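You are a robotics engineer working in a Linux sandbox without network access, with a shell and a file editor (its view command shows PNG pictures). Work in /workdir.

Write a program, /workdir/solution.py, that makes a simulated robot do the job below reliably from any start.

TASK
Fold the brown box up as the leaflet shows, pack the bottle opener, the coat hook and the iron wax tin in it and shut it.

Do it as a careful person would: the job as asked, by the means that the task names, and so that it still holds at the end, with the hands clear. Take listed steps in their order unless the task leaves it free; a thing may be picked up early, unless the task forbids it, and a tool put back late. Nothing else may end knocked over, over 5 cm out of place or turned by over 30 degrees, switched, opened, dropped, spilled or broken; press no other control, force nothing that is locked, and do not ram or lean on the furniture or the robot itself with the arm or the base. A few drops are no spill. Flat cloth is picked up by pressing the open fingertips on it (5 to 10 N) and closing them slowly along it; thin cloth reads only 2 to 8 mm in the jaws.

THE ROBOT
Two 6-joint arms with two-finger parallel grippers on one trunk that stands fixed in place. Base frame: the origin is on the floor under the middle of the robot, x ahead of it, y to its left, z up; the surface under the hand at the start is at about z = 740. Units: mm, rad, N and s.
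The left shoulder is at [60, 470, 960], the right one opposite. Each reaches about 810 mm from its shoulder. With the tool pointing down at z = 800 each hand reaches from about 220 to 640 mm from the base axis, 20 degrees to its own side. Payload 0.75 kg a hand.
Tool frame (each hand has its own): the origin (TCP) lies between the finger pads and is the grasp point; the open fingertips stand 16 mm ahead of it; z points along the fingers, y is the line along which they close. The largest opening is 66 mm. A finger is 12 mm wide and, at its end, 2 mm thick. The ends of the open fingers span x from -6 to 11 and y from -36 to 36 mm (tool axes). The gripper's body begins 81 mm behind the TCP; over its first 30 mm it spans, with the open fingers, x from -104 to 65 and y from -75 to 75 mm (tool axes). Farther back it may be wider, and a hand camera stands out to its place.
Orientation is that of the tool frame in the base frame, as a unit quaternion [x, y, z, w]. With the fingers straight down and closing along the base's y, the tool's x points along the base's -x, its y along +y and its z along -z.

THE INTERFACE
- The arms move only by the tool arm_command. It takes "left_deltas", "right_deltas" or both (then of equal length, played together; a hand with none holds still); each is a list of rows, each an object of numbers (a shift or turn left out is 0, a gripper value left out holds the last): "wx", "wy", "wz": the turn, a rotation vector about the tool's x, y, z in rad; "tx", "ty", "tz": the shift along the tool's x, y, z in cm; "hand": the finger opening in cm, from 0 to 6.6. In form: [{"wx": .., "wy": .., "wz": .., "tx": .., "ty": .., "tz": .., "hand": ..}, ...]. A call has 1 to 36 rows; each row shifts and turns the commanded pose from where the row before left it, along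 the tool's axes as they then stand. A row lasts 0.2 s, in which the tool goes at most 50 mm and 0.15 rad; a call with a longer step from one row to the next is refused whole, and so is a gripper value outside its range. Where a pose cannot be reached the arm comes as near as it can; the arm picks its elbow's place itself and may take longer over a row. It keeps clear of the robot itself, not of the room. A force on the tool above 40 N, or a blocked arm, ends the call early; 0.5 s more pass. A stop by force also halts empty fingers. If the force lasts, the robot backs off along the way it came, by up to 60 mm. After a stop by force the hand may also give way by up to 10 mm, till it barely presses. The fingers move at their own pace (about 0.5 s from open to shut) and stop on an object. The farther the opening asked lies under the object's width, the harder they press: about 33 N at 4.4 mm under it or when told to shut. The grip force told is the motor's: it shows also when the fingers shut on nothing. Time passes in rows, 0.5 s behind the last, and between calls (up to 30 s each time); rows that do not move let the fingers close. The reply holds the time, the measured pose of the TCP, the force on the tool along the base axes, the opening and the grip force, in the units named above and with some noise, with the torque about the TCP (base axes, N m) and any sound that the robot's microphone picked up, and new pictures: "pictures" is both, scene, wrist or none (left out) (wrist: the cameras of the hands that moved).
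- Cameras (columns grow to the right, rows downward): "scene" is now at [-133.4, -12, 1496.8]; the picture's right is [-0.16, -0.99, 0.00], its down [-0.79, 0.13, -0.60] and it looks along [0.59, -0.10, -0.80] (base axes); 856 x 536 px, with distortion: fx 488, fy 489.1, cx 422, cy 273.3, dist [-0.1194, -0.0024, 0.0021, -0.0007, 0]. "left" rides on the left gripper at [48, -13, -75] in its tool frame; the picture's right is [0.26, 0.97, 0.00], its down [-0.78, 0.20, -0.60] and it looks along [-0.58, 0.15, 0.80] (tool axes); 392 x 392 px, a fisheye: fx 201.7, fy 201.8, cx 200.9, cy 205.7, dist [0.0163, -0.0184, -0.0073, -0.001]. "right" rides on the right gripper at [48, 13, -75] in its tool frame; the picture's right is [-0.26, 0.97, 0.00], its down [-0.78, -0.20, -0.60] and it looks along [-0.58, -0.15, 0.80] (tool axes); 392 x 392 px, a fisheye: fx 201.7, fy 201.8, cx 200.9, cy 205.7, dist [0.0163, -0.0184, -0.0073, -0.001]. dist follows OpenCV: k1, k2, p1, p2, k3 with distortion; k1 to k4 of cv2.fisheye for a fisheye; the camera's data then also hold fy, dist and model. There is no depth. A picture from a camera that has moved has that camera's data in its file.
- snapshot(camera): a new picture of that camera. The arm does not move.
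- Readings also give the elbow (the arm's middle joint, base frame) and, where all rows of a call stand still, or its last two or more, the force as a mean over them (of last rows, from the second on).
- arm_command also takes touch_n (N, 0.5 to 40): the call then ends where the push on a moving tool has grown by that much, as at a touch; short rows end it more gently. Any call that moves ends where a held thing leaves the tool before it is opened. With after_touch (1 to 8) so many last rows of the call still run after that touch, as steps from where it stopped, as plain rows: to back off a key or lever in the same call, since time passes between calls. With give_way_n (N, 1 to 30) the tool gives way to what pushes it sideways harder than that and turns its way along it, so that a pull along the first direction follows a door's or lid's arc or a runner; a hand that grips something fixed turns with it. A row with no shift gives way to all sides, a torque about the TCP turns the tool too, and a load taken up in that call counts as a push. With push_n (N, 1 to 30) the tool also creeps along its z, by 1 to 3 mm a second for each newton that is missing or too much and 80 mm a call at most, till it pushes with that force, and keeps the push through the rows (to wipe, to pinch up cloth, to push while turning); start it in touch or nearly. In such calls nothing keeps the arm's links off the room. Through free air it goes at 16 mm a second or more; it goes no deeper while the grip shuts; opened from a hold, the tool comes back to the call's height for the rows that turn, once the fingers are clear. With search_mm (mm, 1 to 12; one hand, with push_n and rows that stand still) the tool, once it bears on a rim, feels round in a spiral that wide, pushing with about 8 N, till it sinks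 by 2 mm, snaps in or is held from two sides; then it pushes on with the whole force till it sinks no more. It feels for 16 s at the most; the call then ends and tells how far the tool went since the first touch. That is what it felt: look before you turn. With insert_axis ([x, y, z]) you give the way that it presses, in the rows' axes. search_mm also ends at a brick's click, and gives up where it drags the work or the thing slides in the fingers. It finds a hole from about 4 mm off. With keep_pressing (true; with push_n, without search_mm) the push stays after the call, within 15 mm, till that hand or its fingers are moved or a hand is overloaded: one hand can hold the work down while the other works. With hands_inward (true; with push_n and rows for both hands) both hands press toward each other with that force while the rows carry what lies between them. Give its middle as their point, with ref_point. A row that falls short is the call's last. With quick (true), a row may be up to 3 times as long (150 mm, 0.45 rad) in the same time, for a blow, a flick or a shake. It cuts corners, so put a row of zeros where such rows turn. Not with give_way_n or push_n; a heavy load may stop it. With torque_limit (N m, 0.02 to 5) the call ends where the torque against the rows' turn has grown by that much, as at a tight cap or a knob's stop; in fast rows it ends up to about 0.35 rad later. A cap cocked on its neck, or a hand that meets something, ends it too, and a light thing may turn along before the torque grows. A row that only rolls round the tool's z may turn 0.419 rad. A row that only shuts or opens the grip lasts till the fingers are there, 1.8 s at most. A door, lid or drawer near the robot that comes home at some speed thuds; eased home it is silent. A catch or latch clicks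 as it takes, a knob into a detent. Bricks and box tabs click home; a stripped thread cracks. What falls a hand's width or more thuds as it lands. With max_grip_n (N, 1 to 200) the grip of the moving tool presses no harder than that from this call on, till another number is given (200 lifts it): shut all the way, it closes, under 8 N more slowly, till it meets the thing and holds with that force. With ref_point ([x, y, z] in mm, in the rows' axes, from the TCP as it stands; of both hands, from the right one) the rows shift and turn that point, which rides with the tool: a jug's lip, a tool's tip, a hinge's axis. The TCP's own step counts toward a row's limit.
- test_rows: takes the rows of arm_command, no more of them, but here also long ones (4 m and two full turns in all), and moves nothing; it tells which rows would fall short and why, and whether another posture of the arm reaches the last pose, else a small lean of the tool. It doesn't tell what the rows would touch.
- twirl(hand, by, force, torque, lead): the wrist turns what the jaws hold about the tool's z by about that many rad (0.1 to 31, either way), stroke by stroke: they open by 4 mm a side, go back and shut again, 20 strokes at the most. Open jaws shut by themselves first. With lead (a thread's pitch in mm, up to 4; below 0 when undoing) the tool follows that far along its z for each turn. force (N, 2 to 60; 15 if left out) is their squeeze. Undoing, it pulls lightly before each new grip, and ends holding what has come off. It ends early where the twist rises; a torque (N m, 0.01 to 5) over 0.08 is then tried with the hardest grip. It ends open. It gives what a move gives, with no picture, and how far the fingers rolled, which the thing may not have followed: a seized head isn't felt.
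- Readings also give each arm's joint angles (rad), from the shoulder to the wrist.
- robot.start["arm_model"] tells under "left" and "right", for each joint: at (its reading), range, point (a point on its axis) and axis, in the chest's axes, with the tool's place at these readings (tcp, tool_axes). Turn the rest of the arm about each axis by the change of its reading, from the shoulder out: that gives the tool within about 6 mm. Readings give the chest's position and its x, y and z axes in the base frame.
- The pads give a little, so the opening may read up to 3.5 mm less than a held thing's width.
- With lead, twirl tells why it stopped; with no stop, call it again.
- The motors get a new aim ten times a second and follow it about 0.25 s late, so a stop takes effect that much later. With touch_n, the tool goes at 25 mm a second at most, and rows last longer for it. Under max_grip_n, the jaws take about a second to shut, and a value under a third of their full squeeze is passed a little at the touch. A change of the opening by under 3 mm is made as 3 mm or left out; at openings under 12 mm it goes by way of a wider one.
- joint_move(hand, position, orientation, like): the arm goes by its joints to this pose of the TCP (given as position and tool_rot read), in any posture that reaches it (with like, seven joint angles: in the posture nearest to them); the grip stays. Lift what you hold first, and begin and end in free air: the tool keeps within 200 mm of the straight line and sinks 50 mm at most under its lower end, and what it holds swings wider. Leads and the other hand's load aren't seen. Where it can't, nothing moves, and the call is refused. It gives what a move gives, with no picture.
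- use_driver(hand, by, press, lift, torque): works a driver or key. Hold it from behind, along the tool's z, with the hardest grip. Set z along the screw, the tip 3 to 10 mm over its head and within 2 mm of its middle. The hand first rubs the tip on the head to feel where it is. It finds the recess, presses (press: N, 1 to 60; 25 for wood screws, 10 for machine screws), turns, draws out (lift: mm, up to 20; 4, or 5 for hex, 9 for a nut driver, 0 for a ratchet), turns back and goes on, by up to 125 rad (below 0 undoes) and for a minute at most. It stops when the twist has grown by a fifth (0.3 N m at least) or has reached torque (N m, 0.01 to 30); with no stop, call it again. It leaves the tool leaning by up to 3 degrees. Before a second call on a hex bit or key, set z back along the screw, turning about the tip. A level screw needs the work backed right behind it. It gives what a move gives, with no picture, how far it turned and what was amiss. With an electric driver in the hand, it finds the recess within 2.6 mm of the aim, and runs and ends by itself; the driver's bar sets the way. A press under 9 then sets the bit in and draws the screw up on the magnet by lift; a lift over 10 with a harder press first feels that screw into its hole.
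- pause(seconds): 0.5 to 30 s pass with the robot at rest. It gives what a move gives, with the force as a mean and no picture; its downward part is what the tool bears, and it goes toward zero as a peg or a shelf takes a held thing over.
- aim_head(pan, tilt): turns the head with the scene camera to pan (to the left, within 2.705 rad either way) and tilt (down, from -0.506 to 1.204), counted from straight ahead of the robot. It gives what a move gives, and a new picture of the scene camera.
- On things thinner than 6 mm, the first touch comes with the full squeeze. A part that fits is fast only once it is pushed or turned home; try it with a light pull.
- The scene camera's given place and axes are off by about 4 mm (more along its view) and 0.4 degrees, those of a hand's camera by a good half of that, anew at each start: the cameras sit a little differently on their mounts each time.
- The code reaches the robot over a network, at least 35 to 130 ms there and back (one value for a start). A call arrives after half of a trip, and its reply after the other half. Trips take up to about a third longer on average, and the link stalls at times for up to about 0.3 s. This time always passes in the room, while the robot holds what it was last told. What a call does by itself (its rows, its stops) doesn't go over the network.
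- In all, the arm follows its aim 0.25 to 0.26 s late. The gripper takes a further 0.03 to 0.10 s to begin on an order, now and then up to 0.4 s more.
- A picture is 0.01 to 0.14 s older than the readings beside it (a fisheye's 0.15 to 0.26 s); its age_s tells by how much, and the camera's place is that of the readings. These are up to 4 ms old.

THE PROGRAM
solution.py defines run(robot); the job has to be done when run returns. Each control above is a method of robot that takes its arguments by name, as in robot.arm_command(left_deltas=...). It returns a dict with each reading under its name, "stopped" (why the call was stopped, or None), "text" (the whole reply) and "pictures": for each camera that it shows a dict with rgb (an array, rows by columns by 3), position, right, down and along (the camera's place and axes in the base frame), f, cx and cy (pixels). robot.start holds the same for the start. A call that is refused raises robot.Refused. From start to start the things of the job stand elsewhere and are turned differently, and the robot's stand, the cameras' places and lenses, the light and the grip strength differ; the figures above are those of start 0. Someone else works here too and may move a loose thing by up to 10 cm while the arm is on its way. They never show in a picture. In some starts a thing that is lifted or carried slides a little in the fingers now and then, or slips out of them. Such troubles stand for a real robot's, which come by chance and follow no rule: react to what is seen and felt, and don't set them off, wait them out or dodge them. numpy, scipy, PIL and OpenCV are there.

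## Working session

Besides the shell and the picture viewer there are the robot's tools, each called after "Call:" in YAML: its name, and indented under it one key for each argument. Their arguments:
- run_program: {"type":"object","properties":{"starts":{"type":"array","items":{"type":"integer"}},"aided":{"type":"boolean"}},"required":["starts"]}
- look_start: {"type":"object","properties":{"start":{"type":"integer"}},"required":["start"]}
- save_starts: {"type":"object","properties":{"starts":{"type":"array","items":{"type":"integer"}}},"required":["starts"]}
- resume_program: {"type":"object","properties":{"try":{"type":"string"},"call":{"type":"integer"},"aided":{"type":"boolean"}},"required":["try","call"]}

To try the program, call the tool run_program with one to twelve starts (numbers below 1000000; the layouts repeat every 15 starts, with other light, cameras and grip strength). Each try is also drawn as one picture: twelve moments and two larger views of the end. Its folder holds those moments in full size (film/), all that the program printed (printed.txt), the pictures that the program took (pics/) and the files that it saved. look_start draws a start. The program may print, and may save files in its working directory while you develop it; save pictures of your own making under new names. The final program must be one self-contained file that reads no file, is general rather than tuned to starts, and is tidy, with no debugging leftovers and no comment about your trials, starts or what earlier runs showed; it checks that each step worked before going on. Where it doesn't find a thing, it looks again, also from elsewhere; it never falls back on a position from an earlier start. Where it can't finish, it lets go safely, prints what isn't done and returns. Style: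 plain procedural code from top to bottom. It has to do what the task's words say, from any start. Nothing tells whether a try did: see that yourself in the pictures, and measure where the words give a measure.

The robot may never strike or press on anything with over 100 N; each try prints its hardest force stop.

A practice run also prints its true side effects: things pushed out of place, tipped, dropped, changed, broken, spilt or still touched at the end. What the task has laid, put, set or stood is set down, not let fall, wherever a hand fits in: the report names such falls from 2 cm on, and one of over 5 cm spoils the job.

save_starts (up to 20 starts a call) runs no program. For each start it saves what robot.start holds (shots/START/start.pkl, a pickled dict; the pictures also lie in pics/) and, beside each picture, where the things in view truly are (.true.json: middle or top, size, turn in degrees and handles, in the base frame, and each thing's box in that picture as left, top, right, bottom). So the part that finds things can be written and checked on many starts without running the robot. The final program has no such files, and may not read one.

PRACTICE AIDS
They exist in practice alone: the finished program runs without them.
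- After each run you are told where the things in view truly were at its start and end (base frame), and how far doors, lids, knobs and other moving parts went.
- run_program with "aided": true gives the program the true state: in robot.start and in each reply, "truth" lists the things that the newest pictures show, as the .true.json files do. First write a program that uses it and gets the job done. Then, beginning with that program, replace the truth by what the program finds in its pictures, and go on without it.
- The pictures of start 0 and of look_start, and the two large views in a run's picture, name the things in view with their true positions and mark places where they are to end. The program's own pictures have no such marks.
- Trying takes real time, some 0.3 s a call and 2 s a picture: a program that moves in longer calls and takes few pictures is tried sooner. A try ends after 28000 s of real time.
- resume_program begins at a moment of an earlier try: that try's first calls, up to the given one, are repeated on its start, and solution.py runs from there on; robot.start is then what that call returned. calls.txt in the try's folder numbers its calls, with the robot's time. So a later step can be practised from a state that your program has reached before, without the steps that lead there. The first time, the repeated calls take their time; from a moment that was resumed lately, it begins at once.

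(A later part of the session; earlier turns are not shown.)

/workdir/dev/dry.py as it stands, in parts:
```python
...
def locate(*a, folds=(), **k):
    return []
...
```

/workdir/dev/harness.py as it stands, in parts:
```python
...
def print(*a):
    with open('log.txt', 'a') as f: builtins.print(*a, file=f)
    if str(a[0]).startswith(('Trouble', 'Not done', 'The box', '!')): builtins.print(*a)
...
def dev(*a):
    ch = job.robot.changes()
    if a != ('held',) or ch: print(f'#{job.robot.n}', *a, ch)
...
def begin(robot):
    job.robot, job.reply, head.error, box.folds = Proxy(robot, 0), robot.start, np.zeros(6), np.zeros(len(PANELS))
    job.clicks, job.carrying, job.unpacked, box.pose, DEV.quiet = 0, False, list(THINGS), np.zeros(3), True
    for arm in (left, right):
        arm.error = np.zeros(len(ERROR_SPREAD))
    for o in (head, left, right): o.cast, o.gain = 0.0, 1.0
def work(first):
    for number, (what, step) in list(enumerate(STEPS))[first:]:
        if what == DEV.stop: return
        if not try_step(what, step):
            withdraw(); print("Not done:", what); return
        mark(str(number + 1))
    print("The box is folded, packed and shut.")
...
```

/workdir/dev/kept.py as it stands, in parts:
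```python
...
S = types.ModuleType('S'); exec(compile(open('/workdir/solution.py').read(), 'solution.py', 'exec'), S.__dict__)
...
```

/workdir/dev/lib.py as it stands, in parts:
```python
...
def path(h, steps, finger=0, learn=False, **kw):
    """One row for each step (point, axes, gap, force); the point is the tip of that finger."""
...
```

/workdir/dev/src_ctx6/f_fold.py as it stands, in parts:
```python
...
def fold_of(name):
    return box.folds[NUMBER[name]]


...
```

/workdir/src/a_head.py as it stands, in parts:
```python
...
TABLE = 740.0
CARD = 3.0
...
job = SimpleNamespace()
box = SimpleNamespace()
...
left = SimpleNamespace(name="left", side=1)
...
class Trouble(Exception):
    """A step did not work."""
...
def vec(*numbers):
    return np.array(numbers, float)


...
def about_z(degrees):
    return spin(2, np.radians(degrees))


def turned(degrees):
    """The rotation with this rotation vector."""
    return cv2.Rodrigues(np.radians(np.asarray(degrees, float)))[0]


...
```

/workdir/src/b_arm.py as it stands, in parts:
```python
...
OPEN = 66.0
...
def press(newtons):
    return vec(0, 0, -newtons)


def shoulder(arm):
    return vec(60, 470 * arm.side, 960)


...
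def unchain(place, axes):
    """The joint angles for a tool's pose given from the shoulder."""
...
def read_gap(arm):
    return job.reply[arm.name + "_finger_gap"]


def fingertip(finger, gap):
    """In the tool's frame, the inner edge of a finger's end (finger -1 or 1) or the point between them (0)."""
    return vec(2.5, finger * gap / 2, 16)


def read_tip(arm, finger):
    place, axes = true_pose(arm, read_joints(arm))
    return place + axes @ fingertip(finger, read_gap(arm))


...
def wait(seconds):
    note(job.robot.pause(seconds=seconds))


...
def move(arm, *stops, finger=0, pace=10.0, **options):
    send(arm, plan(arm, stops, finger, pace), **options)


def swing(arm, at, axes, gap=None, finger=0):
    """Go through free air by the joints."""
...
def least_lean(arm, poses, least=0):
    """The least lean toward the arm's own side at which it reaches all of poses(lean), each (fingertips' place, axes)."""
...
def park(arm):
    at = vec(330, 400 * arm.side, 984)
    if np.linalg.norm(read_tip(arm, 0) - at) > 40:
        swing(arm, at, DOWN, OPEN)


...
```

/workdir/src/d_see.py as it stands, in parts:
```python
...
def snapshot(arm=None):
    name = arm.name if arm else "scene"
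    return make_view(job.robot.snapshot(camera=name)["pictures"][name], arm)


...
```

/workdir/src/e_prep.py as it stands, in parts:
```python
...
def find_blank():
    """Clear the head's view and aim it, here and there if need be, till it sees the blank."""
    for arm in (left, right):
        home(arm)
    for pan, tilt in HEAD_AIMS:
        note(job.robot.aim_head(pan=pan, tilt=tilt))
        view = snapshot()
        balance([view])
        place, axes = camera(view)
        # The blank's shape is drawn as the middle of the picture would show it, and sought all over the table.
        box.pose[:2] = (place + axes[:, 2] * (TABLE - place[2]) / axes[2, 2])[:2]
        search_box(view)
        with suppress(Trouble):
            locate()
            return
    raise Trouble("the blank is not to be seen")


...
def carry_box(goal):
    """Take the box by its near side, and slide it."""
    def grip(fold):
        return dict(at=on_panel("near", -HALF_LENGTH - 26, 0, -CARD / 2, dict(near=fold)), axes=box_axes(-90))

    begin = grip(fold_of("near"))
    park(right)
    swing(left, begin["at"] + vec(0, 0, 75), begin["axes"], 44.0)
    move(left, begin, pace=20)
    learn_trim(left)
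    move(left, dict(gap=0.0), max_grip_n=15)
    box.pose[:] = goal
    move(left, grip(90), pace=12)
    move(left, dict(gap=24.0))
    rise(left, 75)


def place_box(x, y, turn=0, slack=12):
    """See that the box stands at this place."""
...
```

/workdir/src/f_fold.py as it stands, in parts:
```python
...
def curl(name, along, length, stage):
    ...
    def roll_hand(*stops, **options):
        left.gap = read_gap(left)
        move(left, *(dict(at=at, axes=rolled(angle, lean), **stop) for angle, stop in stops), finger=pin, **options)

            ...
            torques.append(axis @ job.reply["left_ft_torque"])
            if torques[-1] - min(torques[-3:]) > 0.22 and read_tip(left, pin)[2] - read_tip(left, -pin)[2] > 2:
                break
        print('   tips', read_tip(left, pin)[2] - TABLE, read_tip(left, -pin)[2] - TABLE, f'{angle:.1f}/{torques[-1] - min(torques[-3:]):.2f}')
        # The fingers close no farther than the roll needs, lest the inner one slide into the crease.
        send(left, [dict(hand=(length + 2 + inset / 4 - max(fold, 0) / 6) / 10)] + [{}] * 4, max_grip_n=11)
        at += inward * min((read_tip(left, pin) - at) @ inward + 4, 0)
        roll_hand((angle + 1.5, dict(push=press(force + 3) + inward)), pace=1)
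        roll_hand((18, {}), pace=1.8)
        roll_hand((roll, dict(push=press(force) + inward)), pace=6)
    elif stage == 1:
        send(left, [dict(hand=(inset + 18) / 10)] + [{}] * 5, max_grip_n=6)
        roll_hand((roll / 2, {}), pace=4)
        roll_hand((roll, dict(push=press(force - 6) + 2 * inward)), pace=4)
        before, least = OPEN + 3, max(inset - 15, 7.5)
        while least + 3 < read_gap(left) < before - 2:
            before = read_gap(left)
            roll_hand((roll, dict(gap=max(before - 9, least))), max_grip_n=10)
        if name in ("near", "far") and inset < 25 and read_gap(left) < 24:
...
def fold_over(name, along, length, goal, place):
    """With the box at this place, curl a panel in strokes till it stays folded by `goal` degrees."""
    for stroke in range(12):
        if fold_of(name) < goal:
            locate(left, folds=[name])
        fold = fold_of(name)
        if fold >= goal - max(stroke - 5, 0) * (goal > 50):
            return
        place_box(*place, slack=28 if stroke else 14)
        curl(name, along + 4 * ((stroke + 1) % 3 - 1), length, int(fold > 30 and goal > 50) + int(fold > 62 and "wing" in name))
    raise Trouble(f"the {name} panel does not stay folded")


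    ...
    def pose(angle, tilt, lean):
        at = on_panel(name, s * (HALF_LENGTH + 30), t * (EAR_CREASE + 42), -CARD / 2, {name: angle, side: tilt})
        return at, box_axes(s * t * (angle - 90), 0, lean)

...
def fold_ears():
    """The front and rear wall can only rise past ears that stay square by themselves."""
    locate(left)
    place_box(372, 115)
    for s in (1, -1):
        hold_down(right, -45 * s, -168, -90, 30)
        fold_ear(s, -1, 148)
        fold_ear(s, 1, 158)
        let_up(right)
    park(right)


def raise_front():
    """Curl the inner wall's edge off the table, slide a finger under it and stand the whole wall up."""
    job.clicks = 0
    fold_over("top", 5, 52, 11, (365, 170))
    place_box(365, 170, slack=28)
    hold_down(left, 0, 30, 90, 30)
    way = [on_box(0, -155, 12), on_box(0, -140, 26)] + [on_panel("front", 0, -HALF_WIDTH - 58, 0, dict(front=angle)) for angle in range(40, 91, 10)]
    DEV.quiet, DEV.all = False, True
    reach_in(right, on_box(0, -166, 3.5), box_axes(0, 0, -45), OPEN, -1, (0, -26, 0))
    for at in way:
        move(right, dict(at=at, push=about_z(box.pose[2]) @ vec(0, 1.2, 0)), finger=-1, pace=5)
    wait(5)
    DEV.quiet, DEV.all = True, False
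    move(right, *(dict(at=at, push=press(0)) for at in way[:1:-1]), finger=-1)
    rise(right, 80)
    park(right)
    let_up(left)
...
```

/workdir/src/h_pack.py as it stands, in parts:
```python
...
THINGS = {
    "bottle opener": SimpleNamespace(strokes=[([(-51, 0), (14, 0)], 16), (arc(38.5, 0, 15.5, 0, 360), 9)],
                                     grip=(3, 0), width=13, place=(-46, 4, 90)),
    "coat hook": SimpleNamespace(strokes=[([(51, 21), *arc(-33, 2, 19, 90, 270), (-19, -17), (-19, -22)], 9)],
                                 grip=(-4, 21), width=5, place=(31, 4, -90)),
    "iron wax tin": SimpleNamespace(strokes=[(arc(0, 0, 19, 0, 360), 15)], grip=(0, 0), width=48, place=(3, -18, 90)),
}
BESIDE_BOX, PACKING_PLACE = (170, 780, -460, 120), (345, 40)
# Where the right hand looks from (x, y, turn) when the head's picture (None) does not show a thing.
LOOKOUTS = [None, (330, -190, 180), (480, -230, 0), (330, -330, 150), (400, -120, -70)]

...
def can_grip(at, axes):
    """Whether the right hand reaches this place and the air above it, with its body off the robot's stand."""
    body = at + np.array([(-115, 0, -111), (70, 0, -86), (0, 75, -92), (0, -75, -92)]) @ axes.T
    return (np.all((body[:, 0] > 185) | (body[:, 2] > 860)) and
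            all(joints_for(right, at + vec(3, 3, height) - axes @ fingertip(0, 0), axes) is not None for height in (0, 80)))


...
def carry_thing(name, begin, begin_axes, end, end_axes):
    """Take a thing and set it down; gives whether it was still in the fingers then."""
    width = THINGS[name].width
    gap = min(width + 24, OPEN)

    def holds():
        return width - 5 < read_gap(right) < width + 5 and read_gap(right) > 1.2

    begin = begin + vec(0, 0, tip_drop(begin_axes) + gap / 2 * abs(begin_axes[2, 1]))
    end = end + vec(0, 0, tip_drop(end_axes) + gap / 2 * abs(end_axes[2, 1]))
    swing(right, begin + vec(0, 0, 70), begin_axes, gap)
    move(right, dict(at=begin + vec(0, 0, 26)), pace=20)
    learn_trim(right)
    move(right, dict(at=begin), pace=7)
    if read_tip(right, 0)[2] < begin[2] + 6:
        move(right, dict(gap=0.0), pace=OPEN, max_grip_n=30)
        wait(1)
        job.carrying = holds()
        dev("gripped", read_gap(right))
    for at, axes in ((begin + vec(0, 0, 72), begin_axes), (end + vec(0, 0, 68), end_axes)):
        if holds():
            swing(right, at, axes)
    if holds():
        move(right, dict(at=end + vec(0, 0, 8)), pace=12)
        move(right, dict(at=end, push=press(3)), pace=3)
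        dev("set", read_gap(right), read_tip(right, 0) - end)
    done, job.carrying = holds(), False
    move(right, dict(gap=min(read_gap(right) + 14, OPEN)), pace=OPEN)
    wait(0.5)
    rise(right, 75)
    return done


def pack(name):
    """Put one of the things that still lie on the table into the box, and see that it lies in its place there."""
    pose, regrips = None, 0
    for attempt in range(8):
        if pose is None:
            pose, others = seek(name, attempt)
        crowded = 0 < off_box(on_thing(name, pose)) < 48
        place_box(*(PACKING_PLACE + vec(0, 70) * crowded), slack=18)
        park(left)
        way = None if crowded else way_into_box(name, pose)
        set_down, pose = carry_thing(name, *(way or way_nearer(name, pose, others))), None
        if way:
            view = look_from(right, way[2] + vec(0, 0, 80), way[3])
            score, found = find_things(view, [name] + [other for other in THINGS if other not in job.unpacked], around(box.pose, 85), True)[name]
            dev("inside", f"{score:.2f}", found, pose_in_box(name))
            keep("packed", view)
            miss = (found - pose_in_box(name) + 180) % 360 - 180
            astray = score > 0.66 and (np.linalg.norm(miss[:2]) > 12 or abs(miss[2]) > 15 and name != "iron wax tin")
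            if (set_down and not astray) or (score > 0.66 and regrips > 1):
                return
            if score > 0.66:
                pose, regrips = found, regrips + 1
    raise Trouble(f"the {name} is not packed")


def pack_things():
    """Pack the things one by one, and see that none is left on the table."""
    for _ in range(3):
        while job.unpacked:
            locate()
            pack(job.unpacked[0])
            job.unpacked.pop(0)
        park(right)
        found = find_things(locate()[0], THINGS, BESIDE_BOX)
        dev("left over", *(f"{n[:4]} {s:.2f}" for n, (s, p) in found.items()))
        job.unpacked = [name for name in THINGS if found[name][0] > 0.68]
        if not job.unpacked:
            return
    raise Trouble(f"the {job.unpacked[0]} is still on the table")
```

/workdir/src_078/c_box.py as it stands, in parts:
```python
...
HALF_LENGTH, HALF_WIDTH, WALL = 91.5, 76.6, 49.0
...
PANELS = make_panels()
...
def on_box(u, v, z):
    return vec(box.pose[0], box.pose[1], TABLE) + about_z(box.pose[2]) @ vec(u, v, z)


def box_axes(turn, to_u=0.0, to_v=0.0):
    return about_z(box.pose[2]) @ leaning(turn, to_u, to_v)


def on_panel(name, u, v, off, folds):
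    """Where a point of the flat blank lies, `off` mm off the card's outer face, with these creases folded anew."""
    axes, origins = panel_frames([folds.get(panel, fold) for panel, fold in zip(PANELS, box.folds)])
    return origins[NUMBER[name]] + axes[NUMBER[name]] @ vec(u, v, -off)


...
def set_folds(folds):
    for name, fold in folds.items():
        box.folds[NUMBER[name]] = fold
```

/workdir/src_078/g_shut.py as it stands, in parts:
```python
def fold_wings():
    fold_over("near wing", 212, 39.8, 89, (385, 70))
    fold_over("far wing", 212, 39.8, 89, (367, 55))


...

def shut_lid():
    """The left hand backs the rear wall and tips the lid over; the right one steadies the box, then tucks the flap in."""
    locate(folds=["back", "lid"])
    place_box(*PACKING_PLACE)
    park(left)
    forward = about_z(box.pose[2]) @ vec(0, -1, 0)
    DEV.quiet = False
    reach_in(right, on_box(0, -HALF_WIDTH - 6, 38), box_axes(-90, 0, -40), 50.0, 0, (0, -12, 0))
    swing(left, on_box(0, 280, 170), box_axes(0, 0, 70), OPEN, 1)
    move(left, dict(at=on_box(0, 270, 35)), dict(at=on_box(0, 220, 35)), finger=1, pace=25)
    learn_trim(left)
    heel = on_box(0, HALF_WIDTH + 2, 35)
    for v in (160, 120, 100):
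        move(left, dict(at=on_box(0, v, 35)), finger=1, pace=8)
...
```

```bash
cd /workdir; cat > /tmp/reach.py <<'E'
import sys; sys.path.insert(0,'/workdir/dev')
from kept import *
from numpy import radians
S.left.error=np.zeros(17)
def lean_for(name, along, inset, roll):
    _, crease, (du, dv), _ = S.PANELS[name]
    pin, turn = -(du + dv), -90 * abs(du)
    at = S.on_box(crease[0] - inset * du + along * abs(dv), crease[1] - inset * dv + along * abs(du), 3)
    axis = S.about_z(S.box.pose[2]) @ S.vec(dv, -du, 0)
    rolled = lambda angle, lean: S.turned(axis * angle) @ S.box_axes(turn, -abs(lean * dv), lean * abs(du))
    try: l = S.least_lean(S.left, lambda lean: [(at - rolled(angle, lean) @ S.vec(0, 33 * pin, 0), rolled(angle, lean)) for angle in (-6, roll + 5)])
    except S.Trouble: l = None
    qs=[S.unchain(at - rolled(a,0) @ S.vec(0, 33 * pin, 0)-rolled(a,0)@S.fingertip(0,0)-S.shoulder(S.left), rolled(a,0)) for a in (-6,roll+5)]
    return l, qs
np.set_printoptions(precision=2,suppress=True)
for name,along,xs,ys in (('far wing',212,range(335,460,15),range(10,130,15)),('far',10,range(335,460,15),range(150,270,15))):
  for yaw in (-3,0,3):
    print(name,'yaw',yaw, list(ys))
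    for x in xs:
        row=[]
        for y in ys:
            S.box.pose=S.vec(x,y,yaw); l,qs=lean_for(name,along+4,22,47); row.append('%3s %.2f %.2f'%('-' if l is None else l, qs[1][4], qs[1][3]))
        print(x,' | '.join(row))
E
python3 /tmp/reach.py
```

```text
far wing yaw -3 [10, 25, 40, 55, 70, 85, 100, 115]
335   0 0.70 2.03 |   0 0.70 2.09 |   0 0.71 2.16 |   - 0.72 2.23 |   - 0.73 2.30 |   - 0.74 2.37 |   - 0.75 2.44 |   - 0.76 2.51
350   0 0.68 2.04 |   0 0.68 2.11 |   0 0.69 2.17 |   - 0.69 2.24 |   - 0.70 2.31 |   - 0.71 2.38 |   - 0.72 2.45 |   - 0.73 2.53
365   0 0.65 2.05 |   0 0.66 2.12 |   0 0.66 2.19 |   - 0.67 2.26 |   - 0.67 2.33 |   - 0.68 2.40 |   - 0.69 2.47 |   - 0.70 2.54
380   0 0.63 2.05 |   0 0.63 2.12 |   0 0.64 2.19 |   - 0.64 2.26 |   - 0.65 2.33 |   - 0.65 2.40 |   - 0.66 2.48 |  40 0.67 2.55
395   0 0.61 2.05 |   0 0.61 2.13 |   0 0.61 2.20 |   - 0.61 2.27 |   - 0.62 2.34 |   - 0.62 2.41 |   - 0.63 2.48 |  40 0.64 2.55
410   0 0.58 2.05 |   0 0.58 2.12 |   0 0.58 2.19 |   - 0.59 2.27 |   - 0.59 2.34 |   - 0.59 2.41 |  40 0.60 2.48 |  38 0.60 2.56
425   0 0.56 2.04 |   0 0.56 2.12 |   0 0.56 2.19 |   - 0.56 2.26 |   - 0.56 2.34 |  40 0.56 2.41 |  38 0.57 2.48 |  38 0.57 2.56
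440   0 0.53 2.03 |   0 0.53 2.10 |   0 0.53 2.18 |   - 0.53 2.25 |  40 0.53 2.33 |  40 0.53 2.40 |  38 0.54 2.48 |  36 0.54 2.55
455   0 0.51 2.01 |   0 0.50 2.09 |   0 0.50 2.16 |  40 0.50 2.24 |  40 0.50 2.32 |  38 0.50 2.39 |  36 0.50 2.47 |  34 0.51 2.55
far wing yaw 0 [10, 25, 40, 55, 70, 85, 100, 115]
335   0 0.73 1.94 |   0 0.74 2.00 |   0 0.74 2.07 |   0 0.75 2.14 |   0 0.75 2.20 |   - 0.76 2.27 |   - 0.78 2.34 |   - 0.79 2.42
350   0 0.71 1.95 |   0 0.71 2.02 |   0 0.72 2.09 |   0 0.72 2.15 |   - 0.73 2.22 |   - 0.74 2.29 |   - 0.75 2.36 |   - 0.76 2.43
365   0 0.69 1.97 |   0 0.69 2.03 |   0 0.69 2.10 |   0 0.70 2.17 |   - 0.70 2.24 |   - 0.71 2.31 |   - 0.72 2.38 |   - 0.73 2.45
380   0 0.67 1.97 |   0 0.67 2.04 |   0 0.67 2.11 |   0 0.67 2.18 |   - 0.68 2.25 |   - 0.68 2.32 |   - 0.69 2.39 |   - 0.70 2.46
395   0 0.65 1.98 |   0 0.64 2.04 |   0 0.65 2.11 |   0 0.65 2.18 |   - 0.65 2.25 |   - 0.66 2.32 |   - 0.66 2.39 |   - 0.67 2.46
410   0 0.62 1.97 |   0 0.62 2.04 |   0 0.62 2.11 |   0 0.62 2.18 |   - 0.62 2.25 |   - 0.63 2.32 |   - 0.63 2.40 |   - 0.64 2.47
425   0 0.60 1.97 |   0 0.60 2.04 |   0 0.60 2.11 |   0 0.60 2.18 |   - 0.60 2.25 |   - 0.60 2.32 |   - 0.60 2.39 |  40 0.61 2.47
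440   0 0.58 1.96 |   0 0.57 2.03 |   0 0.57 2.10 |   0 0.57 2.17 |   - 0.57 2.24 |   - 0.57 2.32 |   - 0.57 2.39 |  40 0.57 2.46
455   0 0.55 1.94 |   0 0.55 2.01 |   0 0.54 2.09 |   0 0.54 2.16 |   - 0.54 2.23 |   - 0.54 2.31 |  40 0.54 2.38 |  38 0.54 2.46
far wing yaw 3 [10, 25, 40, 55, 70, 85, 100, 115]
335   0 0.76 1.85 |   0 0.76 1.91 |   0 0.77 1.98 |   0 0.77 2.04 |   0 0.78 2.11 |   0 0.79 2.18 |   - 0.80 2.25 |   - 0.81 2.32
350   0 0.74 1.87 |   0 0.74 1.93 |   0 0.75 2.00 |   0 0.75 2.06 |   0 0.76 2.13 |   0 0.76 2.20 |   - 0.77 2.27 |   - 0.78 2.34
365   0 0.72 1.88 |   0 0.72 1.94 |   0 0.73 2.01 |   0 0.73 2.08 |   0 0.73 2.14 |   0 0.74 2.21 |   - 0.75 2.28 |   - 0.76 2.36
380   0 0.70 1.89 |   0 0.70 1.95 |   0 0.70 2.02 |   0 0.70 2.09 |   0 0.71 2.16 |   - 0.71 2.23 |   - 0.72 2.30 |   - 0.73 2.37
395   0 0.68 1.90 |   0 0.68 1.96 |   0 0.68 2.03 |   0 0.68 2.09 |   0 0.68 2.16 |   - 0.69 2.23 |   - 0.69 2.30 |   - 0.70 2.37
410   0 0.66 1.90 |   0 0.66 1.96 |   0 0.66 2.03 |   0 0.66 2.10 |   0 0.66 2.17 |   - 0.66 2.24 |   - 0.66 2.31 |   - 0.67 2.38
425   0 0.64 1.89 |   0 0.64 1.96 |   0 0.63 2.03 |   0 0.63 2.10 |   0 0.63 2.17 |   - 0.63 2.24 |   - 0.64 2.31 |   - 0.64 2.38
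440   0 0.62 1.89 |   0 0.61 1.95 |   0 0.61 2.02 |   0 0.61 2.09 |   0 0.61 2.16 |   - 0.61 2.23 |   - 0.61 2.30 |   - 0.61 2.37
455   0 0.60 1.87 |   0 0.59 1.94 |   0 0.59 2.01 |   0 0.58 2.08 |   0 0.58 2.15 |   0 0.58 2.22 |   - 0.58 2.29 |   - 0.58 2.37
far yaw -3 [150, 165, 180, 195, 210, 225, 240, 255]
335   0 0.71 1.76 |   0 0.71 1.82 |   0 0.71 1.89 |   0 0.71 1.95 |   0 0.71 2.01 |   0 0.71 2.08 |   0 0.72 2.14 |   0 0.73 2.21
350   0 0.69 1.77 |   0 0.69 1.83 |   0 0.69 1.90 |   0 0.69 1.96 |   0 0.69 2.03 |   0 0.69 2.09 |   0 0.70 2.16 |   - 0.70 2.23
365   0 0.67 1.78 |   0 0.67 1.84 |   0 0.66 1.91 |   0 0.66 1.97 |   0 0.66 2.04 |   0 0.67 2.10 |   0 0.67 2.17 |   - 0.68 2.24
380   0 0.65 1.78 |   0 0.65 1.84 |   0 0.64 1.91 |   0 0.64 1.98 |   0 0.64 2.04 |   0 0.64 2.11 |   0 0.65 2.18 |   - 0.65 2.25
395   0 0.63 1.78 |   0 0.62 1.84 |   0 0.62 1.91 |   0 0.62 1.98 |   0 0.62 2.05 |   0 0.62 2.12 |   0 0.62 2.19 |   - 0.62 2.26
410   0 0.61 1.77 |   0 0.60 1.84 |   0 0.60 1.91 |   0 0.59 1.97 |   0 0.59 2.04 |   0 0.59 2.11 |   0 0.59 2.19 |   - 0.60 2.26
425   0 0.59 1.76 |   0 0.58 1.83 |   0 0.58 1.90 |   0 0.57 1.97 |   0 0.57 2.04 |   0 0.57 2.11 |   0 0.57 2.18 |   - 0.57 2.26
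440   4 0.57 1.74 |   0 0.56 1.81 |   0 0.55 1.88 |   0 0.55 1.95 |   0 0.54 2.03 |   0 0.54 2.10 |   0 0.54 2.17 |   - 0.54 2.25
455  10 0.55 1.72 |   6 0.54 1.79 |   2 0.53 1.86 |   0 0.52 1.93 |   0 0.52 2.01 |   0 0.52 2.08 |   0 0.51 2.16 |   - 0.51 2.24
far yaw 0 [150, 165, 180, 195, 210, 225, 240, 255]
335   0 0.74 1.70 |   0 0.73 1.75 |   0 0.73 1.81 |   0 0.73 1.87 |   0 0.73 1.94 |   0 0.73 2.00 |   0 0.73 2.07 |   0 0.74 2.13
350   0 0.72 1.71 |   0 0.71 1.76 |   0 0.71 1.82 |   0 0.71 1.89 |   0 0.71 1.95 |   0 0.71 2.01 |   0 0.71 2.08 |   0 0.71 2.15
365   0 0.70 1.71 |   0 0.69 1.77 |   0 0.69 1.83 |   0 0.68 1.89 |   0 0.68 1.96 |   0 0.68 2.03 |   0 0.69 2.09 |   0 0.69 2.16
380   0 0.68 1.71 |   0 0.67 1.77 |   0 0.67 1.84 |   0 0.66 1.90 |   0 0.66 1.96 |   0 0.66 2.03 |   0 0.66 2.10 |   0 0.66 2.17
395   0 0.66 1.71 |   0 0.65 1.77 |   0 0.65 1.84 |   0 0.64 1.90 |   0 0.64 1.97 |   0 0.64 2.03 |   0 0.64 2.10 |   0 0.64 2.17
410   0 0.64 1.70 |   0 0.63 1.77 |   0 0.63 1.83 |   0 0.62 1.90 |   0 0.62 1.96 |   0 0.61 2.03 |   0 0.61 2.10 |   0 0.61 2.17
425   0 0.62 1.69 |   0 0.61 1.76 |   0 0.61 1.82 |   0 0.60 1.89 |   0 0.59 1.96 |   0 0.59 2.03 |   0 0.59 2.10 |   0 0.59 2.17
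440   0 0.60 1.68 |   0 0.59 1.74 |   0 0.58 1.81 |   0 0.58 1.88 |   0 0.57 1.94 |   0 0.57 2.01 |   0 0.56 2.09 |   0 0.56 2.16
455   8 0.59 1.66 |   4 0.57 1.72 |   0 0.56 1.79 |   0 0.56 1.86 |   0 0.55 1.93 |   0 0.54 2.00 |   0 0.54 2.07 |   0 0.53 2.14
far yaw 3 [150, 165, 180, 195, 210, 225, 240, 255]
335   0 0.76 1.63 |   0 0.76 1.69 |   0 0.75 1.74 |   0 0.75 1.80 |   0 0.74 1.86 |   0 0.74 1.92 |   0 0.75 1.99 |   0 0.75 2.05
350   0 0.75 1.64 |   0 0.74 1.70 |   0 0.73 1.75 |   0 0.73 1.81 |   0 0.72 1.88 |   0 0.72 1.94 |   0 0.72 2.00 |   0 0.73 2.07
365   0 0.73 1.65 |   0 0.72 1.70 |   0 0.71 1.76 |   0 0.71 1.82 |   0 0.70 1.88 |   0 0.70 1.95 |   0 0.70 2.01 |   0 0.70 2.08
380   0 0.71 1.65 |   0 0.70 1.71 |   0 0.69 1.77 |   0 0.69 1.83 |   0 0.68 1.89 |   0 0.68 1.95 |   0 0.68 2.02 |   0 0.68 2.09
395   0 0.69 1.65 |   0 0.68 1.70 |   0 0.67 1.77 |   0 0.67 1.83 |   0 0.66 1.89 |   0 0.66 1.96 |   0 0.66 2.02 |   0 0.66 2.09
410   0 0.68 1.64 |   0 0.66 1.70 |   0 0.66 1.76 |   0 0.65 1.82 |   0 0.64 1.89 |   0 0.64 1.95 |   0 0.63 2.02 |   0 0.63 2.09
425   0 0.66 1.63 |   0 0.65 1.69 |   0 0.64 1.75 |   0 0.63 1.81 |   0 0.62 1.88 |   0 0.61 1.95 |   0 0.61 2.01 |   0 0.61 2.08
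440   0 0.64 1.62 |   0 0.63 1.68 |   0 0.62 1.74 |   0 0.61 1.80 |   0 0.60 1.87 |   0 0.59 1.93 |   0 0.59 2.00 |   0 0.58 2.07
455   6 0.62 1.60 |   2 0.61 1.66 |   0 0.60 1.72 |   0 0.59 1.78 |   0 0.58 1.85 |   0 0.57 1.92 |   0 0.56 1.99 |   0 0.56 2.06
```

```bash
cd /workdir; ls pics | grep -i leaf
```

```text
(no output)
```

```bash
cd /workdir; cp -r src src_083; python3 - <<'E'
def sub(p,a,b):
    s=open(p).read(); assert s.count(a)==1,(p,a,s.count(a)); open(p,'w').write(s.replace(a,b))
f='src/f_fold.py'
sub(f,"""        roll_hand((18, {}), pace=1.8)
        roll_hand((roll, dict(push=press(force) + inward)), pace=6)
""","""        roll_hand((14, {}), (roll, dict(push=press(force) + inward)), pace=2 if fold < 15 else 6)
""")
sub(f,"slack=28 if stroke else 14","slack=28 if stroke and fold > 15 else 14")
g='src/g_shut.py'
sub(g,"39.8, 89, (367, 55))","39.8, 89, (367, 48, 5))")
sub(g,'''def shut_lid():
    """The left hand backs the rear wall and tips the lid over; the right one steadies the box, then tucks the flap in."""
    locate(folds=["back", "lid"])
    place_box(*PACKING_PLACE)
    park(left)
''','''def tuck_lid():
    """The left hand backs the rear wall and tips the lid over; the right one steadies the box, then tucks the flap in."""
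    park(left)
''')
sub(g,'''    park(right)
    set_folds(dict(back=88, lid=93, flap=86))
    wait(5)
    locate(folds=["lid"])
    if fold_of("lid") < 85:
        set_folds(dict(back=48, lid=52, flap=55))
        raise Trouble("the lid does not stay shut")
''','''    park(right)


def shut_lid():
    """Shut the lid, and see that it stays shut with the hands clear."""
    locate(folds=["back", "lid"])
    place_box(*PACKING_PLACE, slack=24)
    tuck_lid()
    wait(5)
    pose = box.pose.copy()
    set_folds(dict(back=88, lid=93, flap=86))
    with suppress(Trouble):
        locate(folds=["lid"])
        if fold_of("lid") > 85:
            return
    box.pose[:] = pose
    set_folds(dict(back=48, lid=52, flap=60))
    raise Trouble("the lid does not stay shut")
''')
e='src/e_prep.py'
sub(e,'''    """Take the box by its near side, and slide it."""
    def grip(fold):
        return dict(at=on_panel("near", -HALF_LENGTH - 26, 0, -CARD / 2, dict(near=fold)), axes=box_axes(-90))
''','''    """Take the box by its near side, clear of a lid that stands upright, and slide it."""
    def grip(fold):
        along = -40 if fold_of("back") + fold_of("lid") > 70 else 0
        return dict(at=on_panel("near", -HALF_LENGTH - 26, along, -CARD / 2, dict(near=fold)), axes=box_axes(-90))
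''')
h='src/h_pack.py'
sub(h,"is not None for height in (0, 80)))","is not None for height in (0, 100)))")
sub(h,'''            park(right)
            view = locate()[0]
        found''','''            park(right)
            view = snapshot()
        found''')
sub(h,'''    """Take a thing and set it down; gives whether it was still in the fingers then."""
    width = THINGS[name].width
    gap = min(width + 24, OPEN)

    def holds():
        return width - 5 < read_gap(right) < width + 5 and read_gap(right) > 1.2

''','''    """Take a thing and set it down, or take it back if something is in the way there. Gives whether it got there."""
    width = THINGS[name].width
    gap = min(width + 24, OPEN)
    # A leaning hand tips the thing while it turns, so it carries it higher.
    lift = vec(0, 0, 70 + 90 * np.hypot(*begin_axes[:2, 2]))

    def holds():
        return width - 5 < read_gap(right) < width + 5 and read_gap(right) > 1.2

    def take_to(at, axes):
        rise_to(TABLE + lift[2])
        if holds():
            swing(right, at + lift, axes)
        if holds():
            move(right, dict(at=at + vec(0, 0, 50)), pace=25)
            move(right, dict(at=at + vec(0, 0, 8)), pace=10)
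            if read_tip(right, 0)[2] < at[2] + 20:
                move(right, dict(at=at, push=press(3)), pace=3)
            dev("set", read_gap(right), read_tip(right, 0) - at)
        return holds() and read_tip(right, 0)[2] < at[2] + 12

''')
sub(h,'''    for at, axes in ((begin + vec(0, 0, 72), begin_axes), (end + vec(0, 0, 68), end_axes)):
        if holds():
            swing(right, at, axes)
    if holds():
        move(right, dict(at=end + vec(0, 0, 8)), pace=12)
        move(right, dict(at=end, push=press(3)), pace=3)
        dev("set", read_gap(right), read_tip(right, 0) - end)
    done, job.carrying = holds(), False
''','''    done = holds() and take_to(end, end_axes)
    if holds() and not done:
        take_to(begin, begin_axes)
    job.carrying = False
''')
sub(h,"        rise_to(TABLE + lift[2])\n","        move(right, dict(at=vec(*read_tip(right, 0)[:2], at[2]) + lift, push=press(0)), pace=30)\n")
sub(h,'''    for attempt in range(8):
        if pose is None:
''','''    for attempt in range(8):
        park(right)
        locate(folds=["back"])
        if pose is None:
''')
sub(h,'''            locate()
            pack(job.unpacked[0])''','''            pack(job.unpacked[0])''')
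E
sed -n '/^def carry_thing/,/^def pack_things/p' src/h_pack.py; cat > dev/x.py <<'E'
def run(robot):
    begin(robot); work(0)
E
sh dev/mk.sh; cat dev/dry.py | head -60
```

```text
def carry_thing(name, begin, begin_axes, end, end_axes):
    """Take a thing and set it down, or take it back if something is in the way there. Gives whether it got there."""
    width = THINGS[name].width
    gap = min(width + 24, OPEN)
    # A leaning hand tips the thing while it turns, so it carries it higher.
    lift = vec(0, 0, 70 + 90 * np.hypot(*begin_axes[:2, 2]))

    def holds():
        return width - 5 < read_gap(right) < width + 5 and read_gap(right) > 1.2

    def take_to(at, axes):
        move(right, dict(at=vec(*read_tip(right, 0)[:2], at[2]) + lift, push=press(0)), pace=30)
        if holds():
            swing(right, at + lift, axes)
        if holds():
            move(right, dict(at=at + vec(0, 0, 50)), pace=25)
            move(right, dict(at=at + vec(0, 0, 8)), pace=10)
            if read_tip(right, 0)[2] < at[2] + 20:
                move(right, dict(at=at, push=press(3)), pace=3)
            dev("set", read_gap(right), read_tip(right, 0) - at)
        return holds() and read_tip(right, 0)[2] < at[2] + 12

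    begin = begin + vec(0, 0, tip_drop(begin_axes) + gap / 2 * abs(begin_axes[2, 1]))
    end = end + vec(0, 0, tip_drop(end_axes) + gap / 2 * abs(end_axes[2, 1]))
    swing(right, begin + vec(0, 0, 70), begin_axes, gap)
    move(right, dict(at=begin + vec(0, 0, 26)), pace=20)
    learn_trim(right)
    move(right, dict(at=begin), pace=7)
    if read_tip(right, 0)[2] < begin[2] + 6:
        move(right, dict(gap=0.0), pace=OPEN, max_grip_n=30)
        wait(1)
        job.carrying = holds()
        dev("gripped", read_gap(right))
    done = holds() and take_to(end, end_axes)
    if holds() and not done:
        take_to(begin, begin_axes)
    job.carrying = False
    move(right, dict(gap=min(read_gap(right) + 14, OPEN)), pace=OPEN)
    wait(0.5)
    rise(right, 75)
    return done


def pack(name):
    """Put one of the things that still lie on the table into the box, and see that it lies in its place there."""
    pose, regrips = None, 0
    for attempt in range(8):
        park(right)
        locate(folds=["back"])
        if pose is None:
            pose, others = seek(name, attempt)
        crowded = 0 < off_box(on_thing(name, pose)) < 48
        place_box(*(PACKING_PLACE + vec(0, 70) * crowded), slack=18)
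        park(left)
        way = None if crowded else way_into_box(name, pose)
        set_down, pose = carry_thing(name, *(way or way_nearer(name, pose, others))), None
        if way:
            view = look_from(right, way[2] + vec(0, 0, 80), way[3])
            score, found = find_things(view, [name] + [other for other in THINGS if other not in job.unpacked], around(box.pose, 85), True)[name]
            dev("inside", f"{score:.2f}", found, pose_in_box(name))
            keep("packed", view)
            miss = (found - pose_in_box(name) + 180) % 360 - 180
            astray = score > 0.66 and (np.linalg.norm(miss[:2]) > 12 or abs(miss[2]) > 15 and name != "iron wax tin")
            if (set_down and not astray) or (score > 0.66 and regrips > 1):
                return
            if score > 0.66:
                pose, regrips = found, regrips + 1
    raise Trouble(f"the {name} is not packed")


def pack_things():
"""Dry run of solution.py: kinematics and clearances only.  python3 dev/dry.py [-v]"""
import sys, runpy, pickle, numpy as np
from scipy.spatial import cKDTree
from scipy.spatial.transform import Rotation
import types
S = types.ModuleType('S'); exec(compile(open('/workdir/solution.py').read(), 'solution.py', 'exec'), S.__dict__)
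def brick(x, y, z, step=8):
    g = [np.linspace(a, b, max(2, int((b - a) / step) + 1)) for a, b in (x, y, z)]
    P = np.stack(np.meshgrid(*g, indexing='ij'), -1).reshape(-1, 3)
    return P[np.any((P == P.min(0)) | (P == P.max(0)), 1)]
def hand_points(arm, gap):
    parts = {}
    for f in (-1, 1):
        pts = []
        for z in np.linspace(16, -76, 24):
            d = 16 - z; w = min(5.5 + d * 0.33, 28); c = 2.5 * max(0, 1 - d / 68)
            for x in np.linspace(c - w, c + w, 2 + int(w / 3)):
                for y in np.linspace(0.114 * d, min(2 + 0.424 * d, 34), 2 + int(d / 20)):
                    pts.append((x, f * (gap / 2 + y), z))
        parts['finger%+d' % f] = np.array(pts)
    parts['rail'] = brick((-22, 22), (-75, 75), (-103, -76))
    parts['d405'] = np.vstack([brick((-115, -55), (-23, 23), (-140, -95)), brick((-60, -20), (-20, 20), (-125, -100))])
    parts['eye'] = brick((48, 70), (-13 * arm.side - 11, -13 * arm.side + 11), (-92, -70))
    parts['wrist'] = brick((-28, 28), (-28, 28), (-215, -103), 14)
    return parts
def world(arm, q, gap):
    p, R = S.true_pose(arm, q)
    out = {k: p + v @ R.T for k, v in hand_points(arm, gap).items()}
    _, _, J, _ = S.chain(q); J = J + S.shoulder(arm)
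    ring = brick((-25, 25), (-25, 25), (-25, 25), 25)
    out['forearm'] = np.vstack([J[2] + t * (J[3] - J[2]) + ring for t in np.linspace(0, 1, 8)])
    return out
def panel_clear(P, skip=()):
    import cv2
    axes, org = S.panel_frames(S.box.folds); best = {}
    for i, (name, (*_, outline)) in enumerate(S.PANELS.items()):
        L = (P - org[i]) @ axes[i]; o = np.array(outline)
        d = np.linalg.norm(np.maximum(0, np.maximum(np.r_[o.min(0), 0] - L, L - np.r_[o.max(0), 3])), axis=1)
        best[name] = d.min()
    return best
class Refused(Exception): pass
class Fake:
    Refused = Refused; start = {}
    def __init__(s): s.pose = {}; s.gap = {}; s.q = {}; s.n = 0
    def reply(s):
        r = dict(time=0, stopped=None, text='click', pictures={})
        for arm in (S.left, S.right):
            if not hasattr(arm, 'q'): arm.q, arm.gap = S.unchain(S.vec(330, 400 * arm.side, 1000) - S.shoulder(arm), S.DOWN), 66.0
            p, R = S.told_pose(arm, arm.q)
            r.update({arm.name + '_position': p, arm.name + '_tool_rot': Rotation.from_matrix(R).as_quat(), arm.name + '_finger_gap': max(arm.gap, 2.2),
                      arm.name + '_contact_force': np.zeros(3), arm.name + '_ft_torque': np.zeros(3), arm.name + '_gripper_force': 10.0})
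        return r
    def __getattr__(s, name): return lambda **k: s.reply()
FAKE = Fake(); LOG = []
old_rows_to, old_send = S.rows_to, S.send
def rows_to(arm, q, *a):
    LOG.append((arm, q)); return old_rows_to(arm, q, *a)
def send(arm, rows, **o):
    worst = {}
    def note(k, d):
```

```bash
cd /workdir; python3 - <<'E'
def sub(p,a,b):
    s=open(p).read(); assert s.count(a)==1,(p,a,s.count(a)); open(p,'w').write(s.replace(a,b))
h='src/h_pack.py'
sub(h,'''    # A leaning hand tips the thing while it turns, so it carries it higher.
    lift = vec(0, 0, 70 + 90 * np.hypot(*begin_axes[:2, 2]))
''','')
sub(h,"vec(*read_tip(right, 0)[:2], at[2]) + lift, push","vec(*read_tip(right, 0)[:2], at[2] + CARRYING_HEIGHT), push")
sub(h,"swing(right, at + lift, axes)","swing(right, at + vec(0, 0, CARRYING_HEIGHT), axes)")
sub(h,"for height in (0, 100)))","for height in (0, CARRYING_HEIGHT)))")
sub(h,"BESIDE_BOX, PACKING_PLACE = (170, 780, -460, 120), (345, 40)\n","BESIDE_BOX, PACKING_PLACE = (170, 780, -460, 120), (345, 40)\nCARRYING_HEIGHT = 100     # clears the walls even while a leaning hand turns and so tips the thing\n")
E
sh dev/mk.sh
```

```text
(no output)
```

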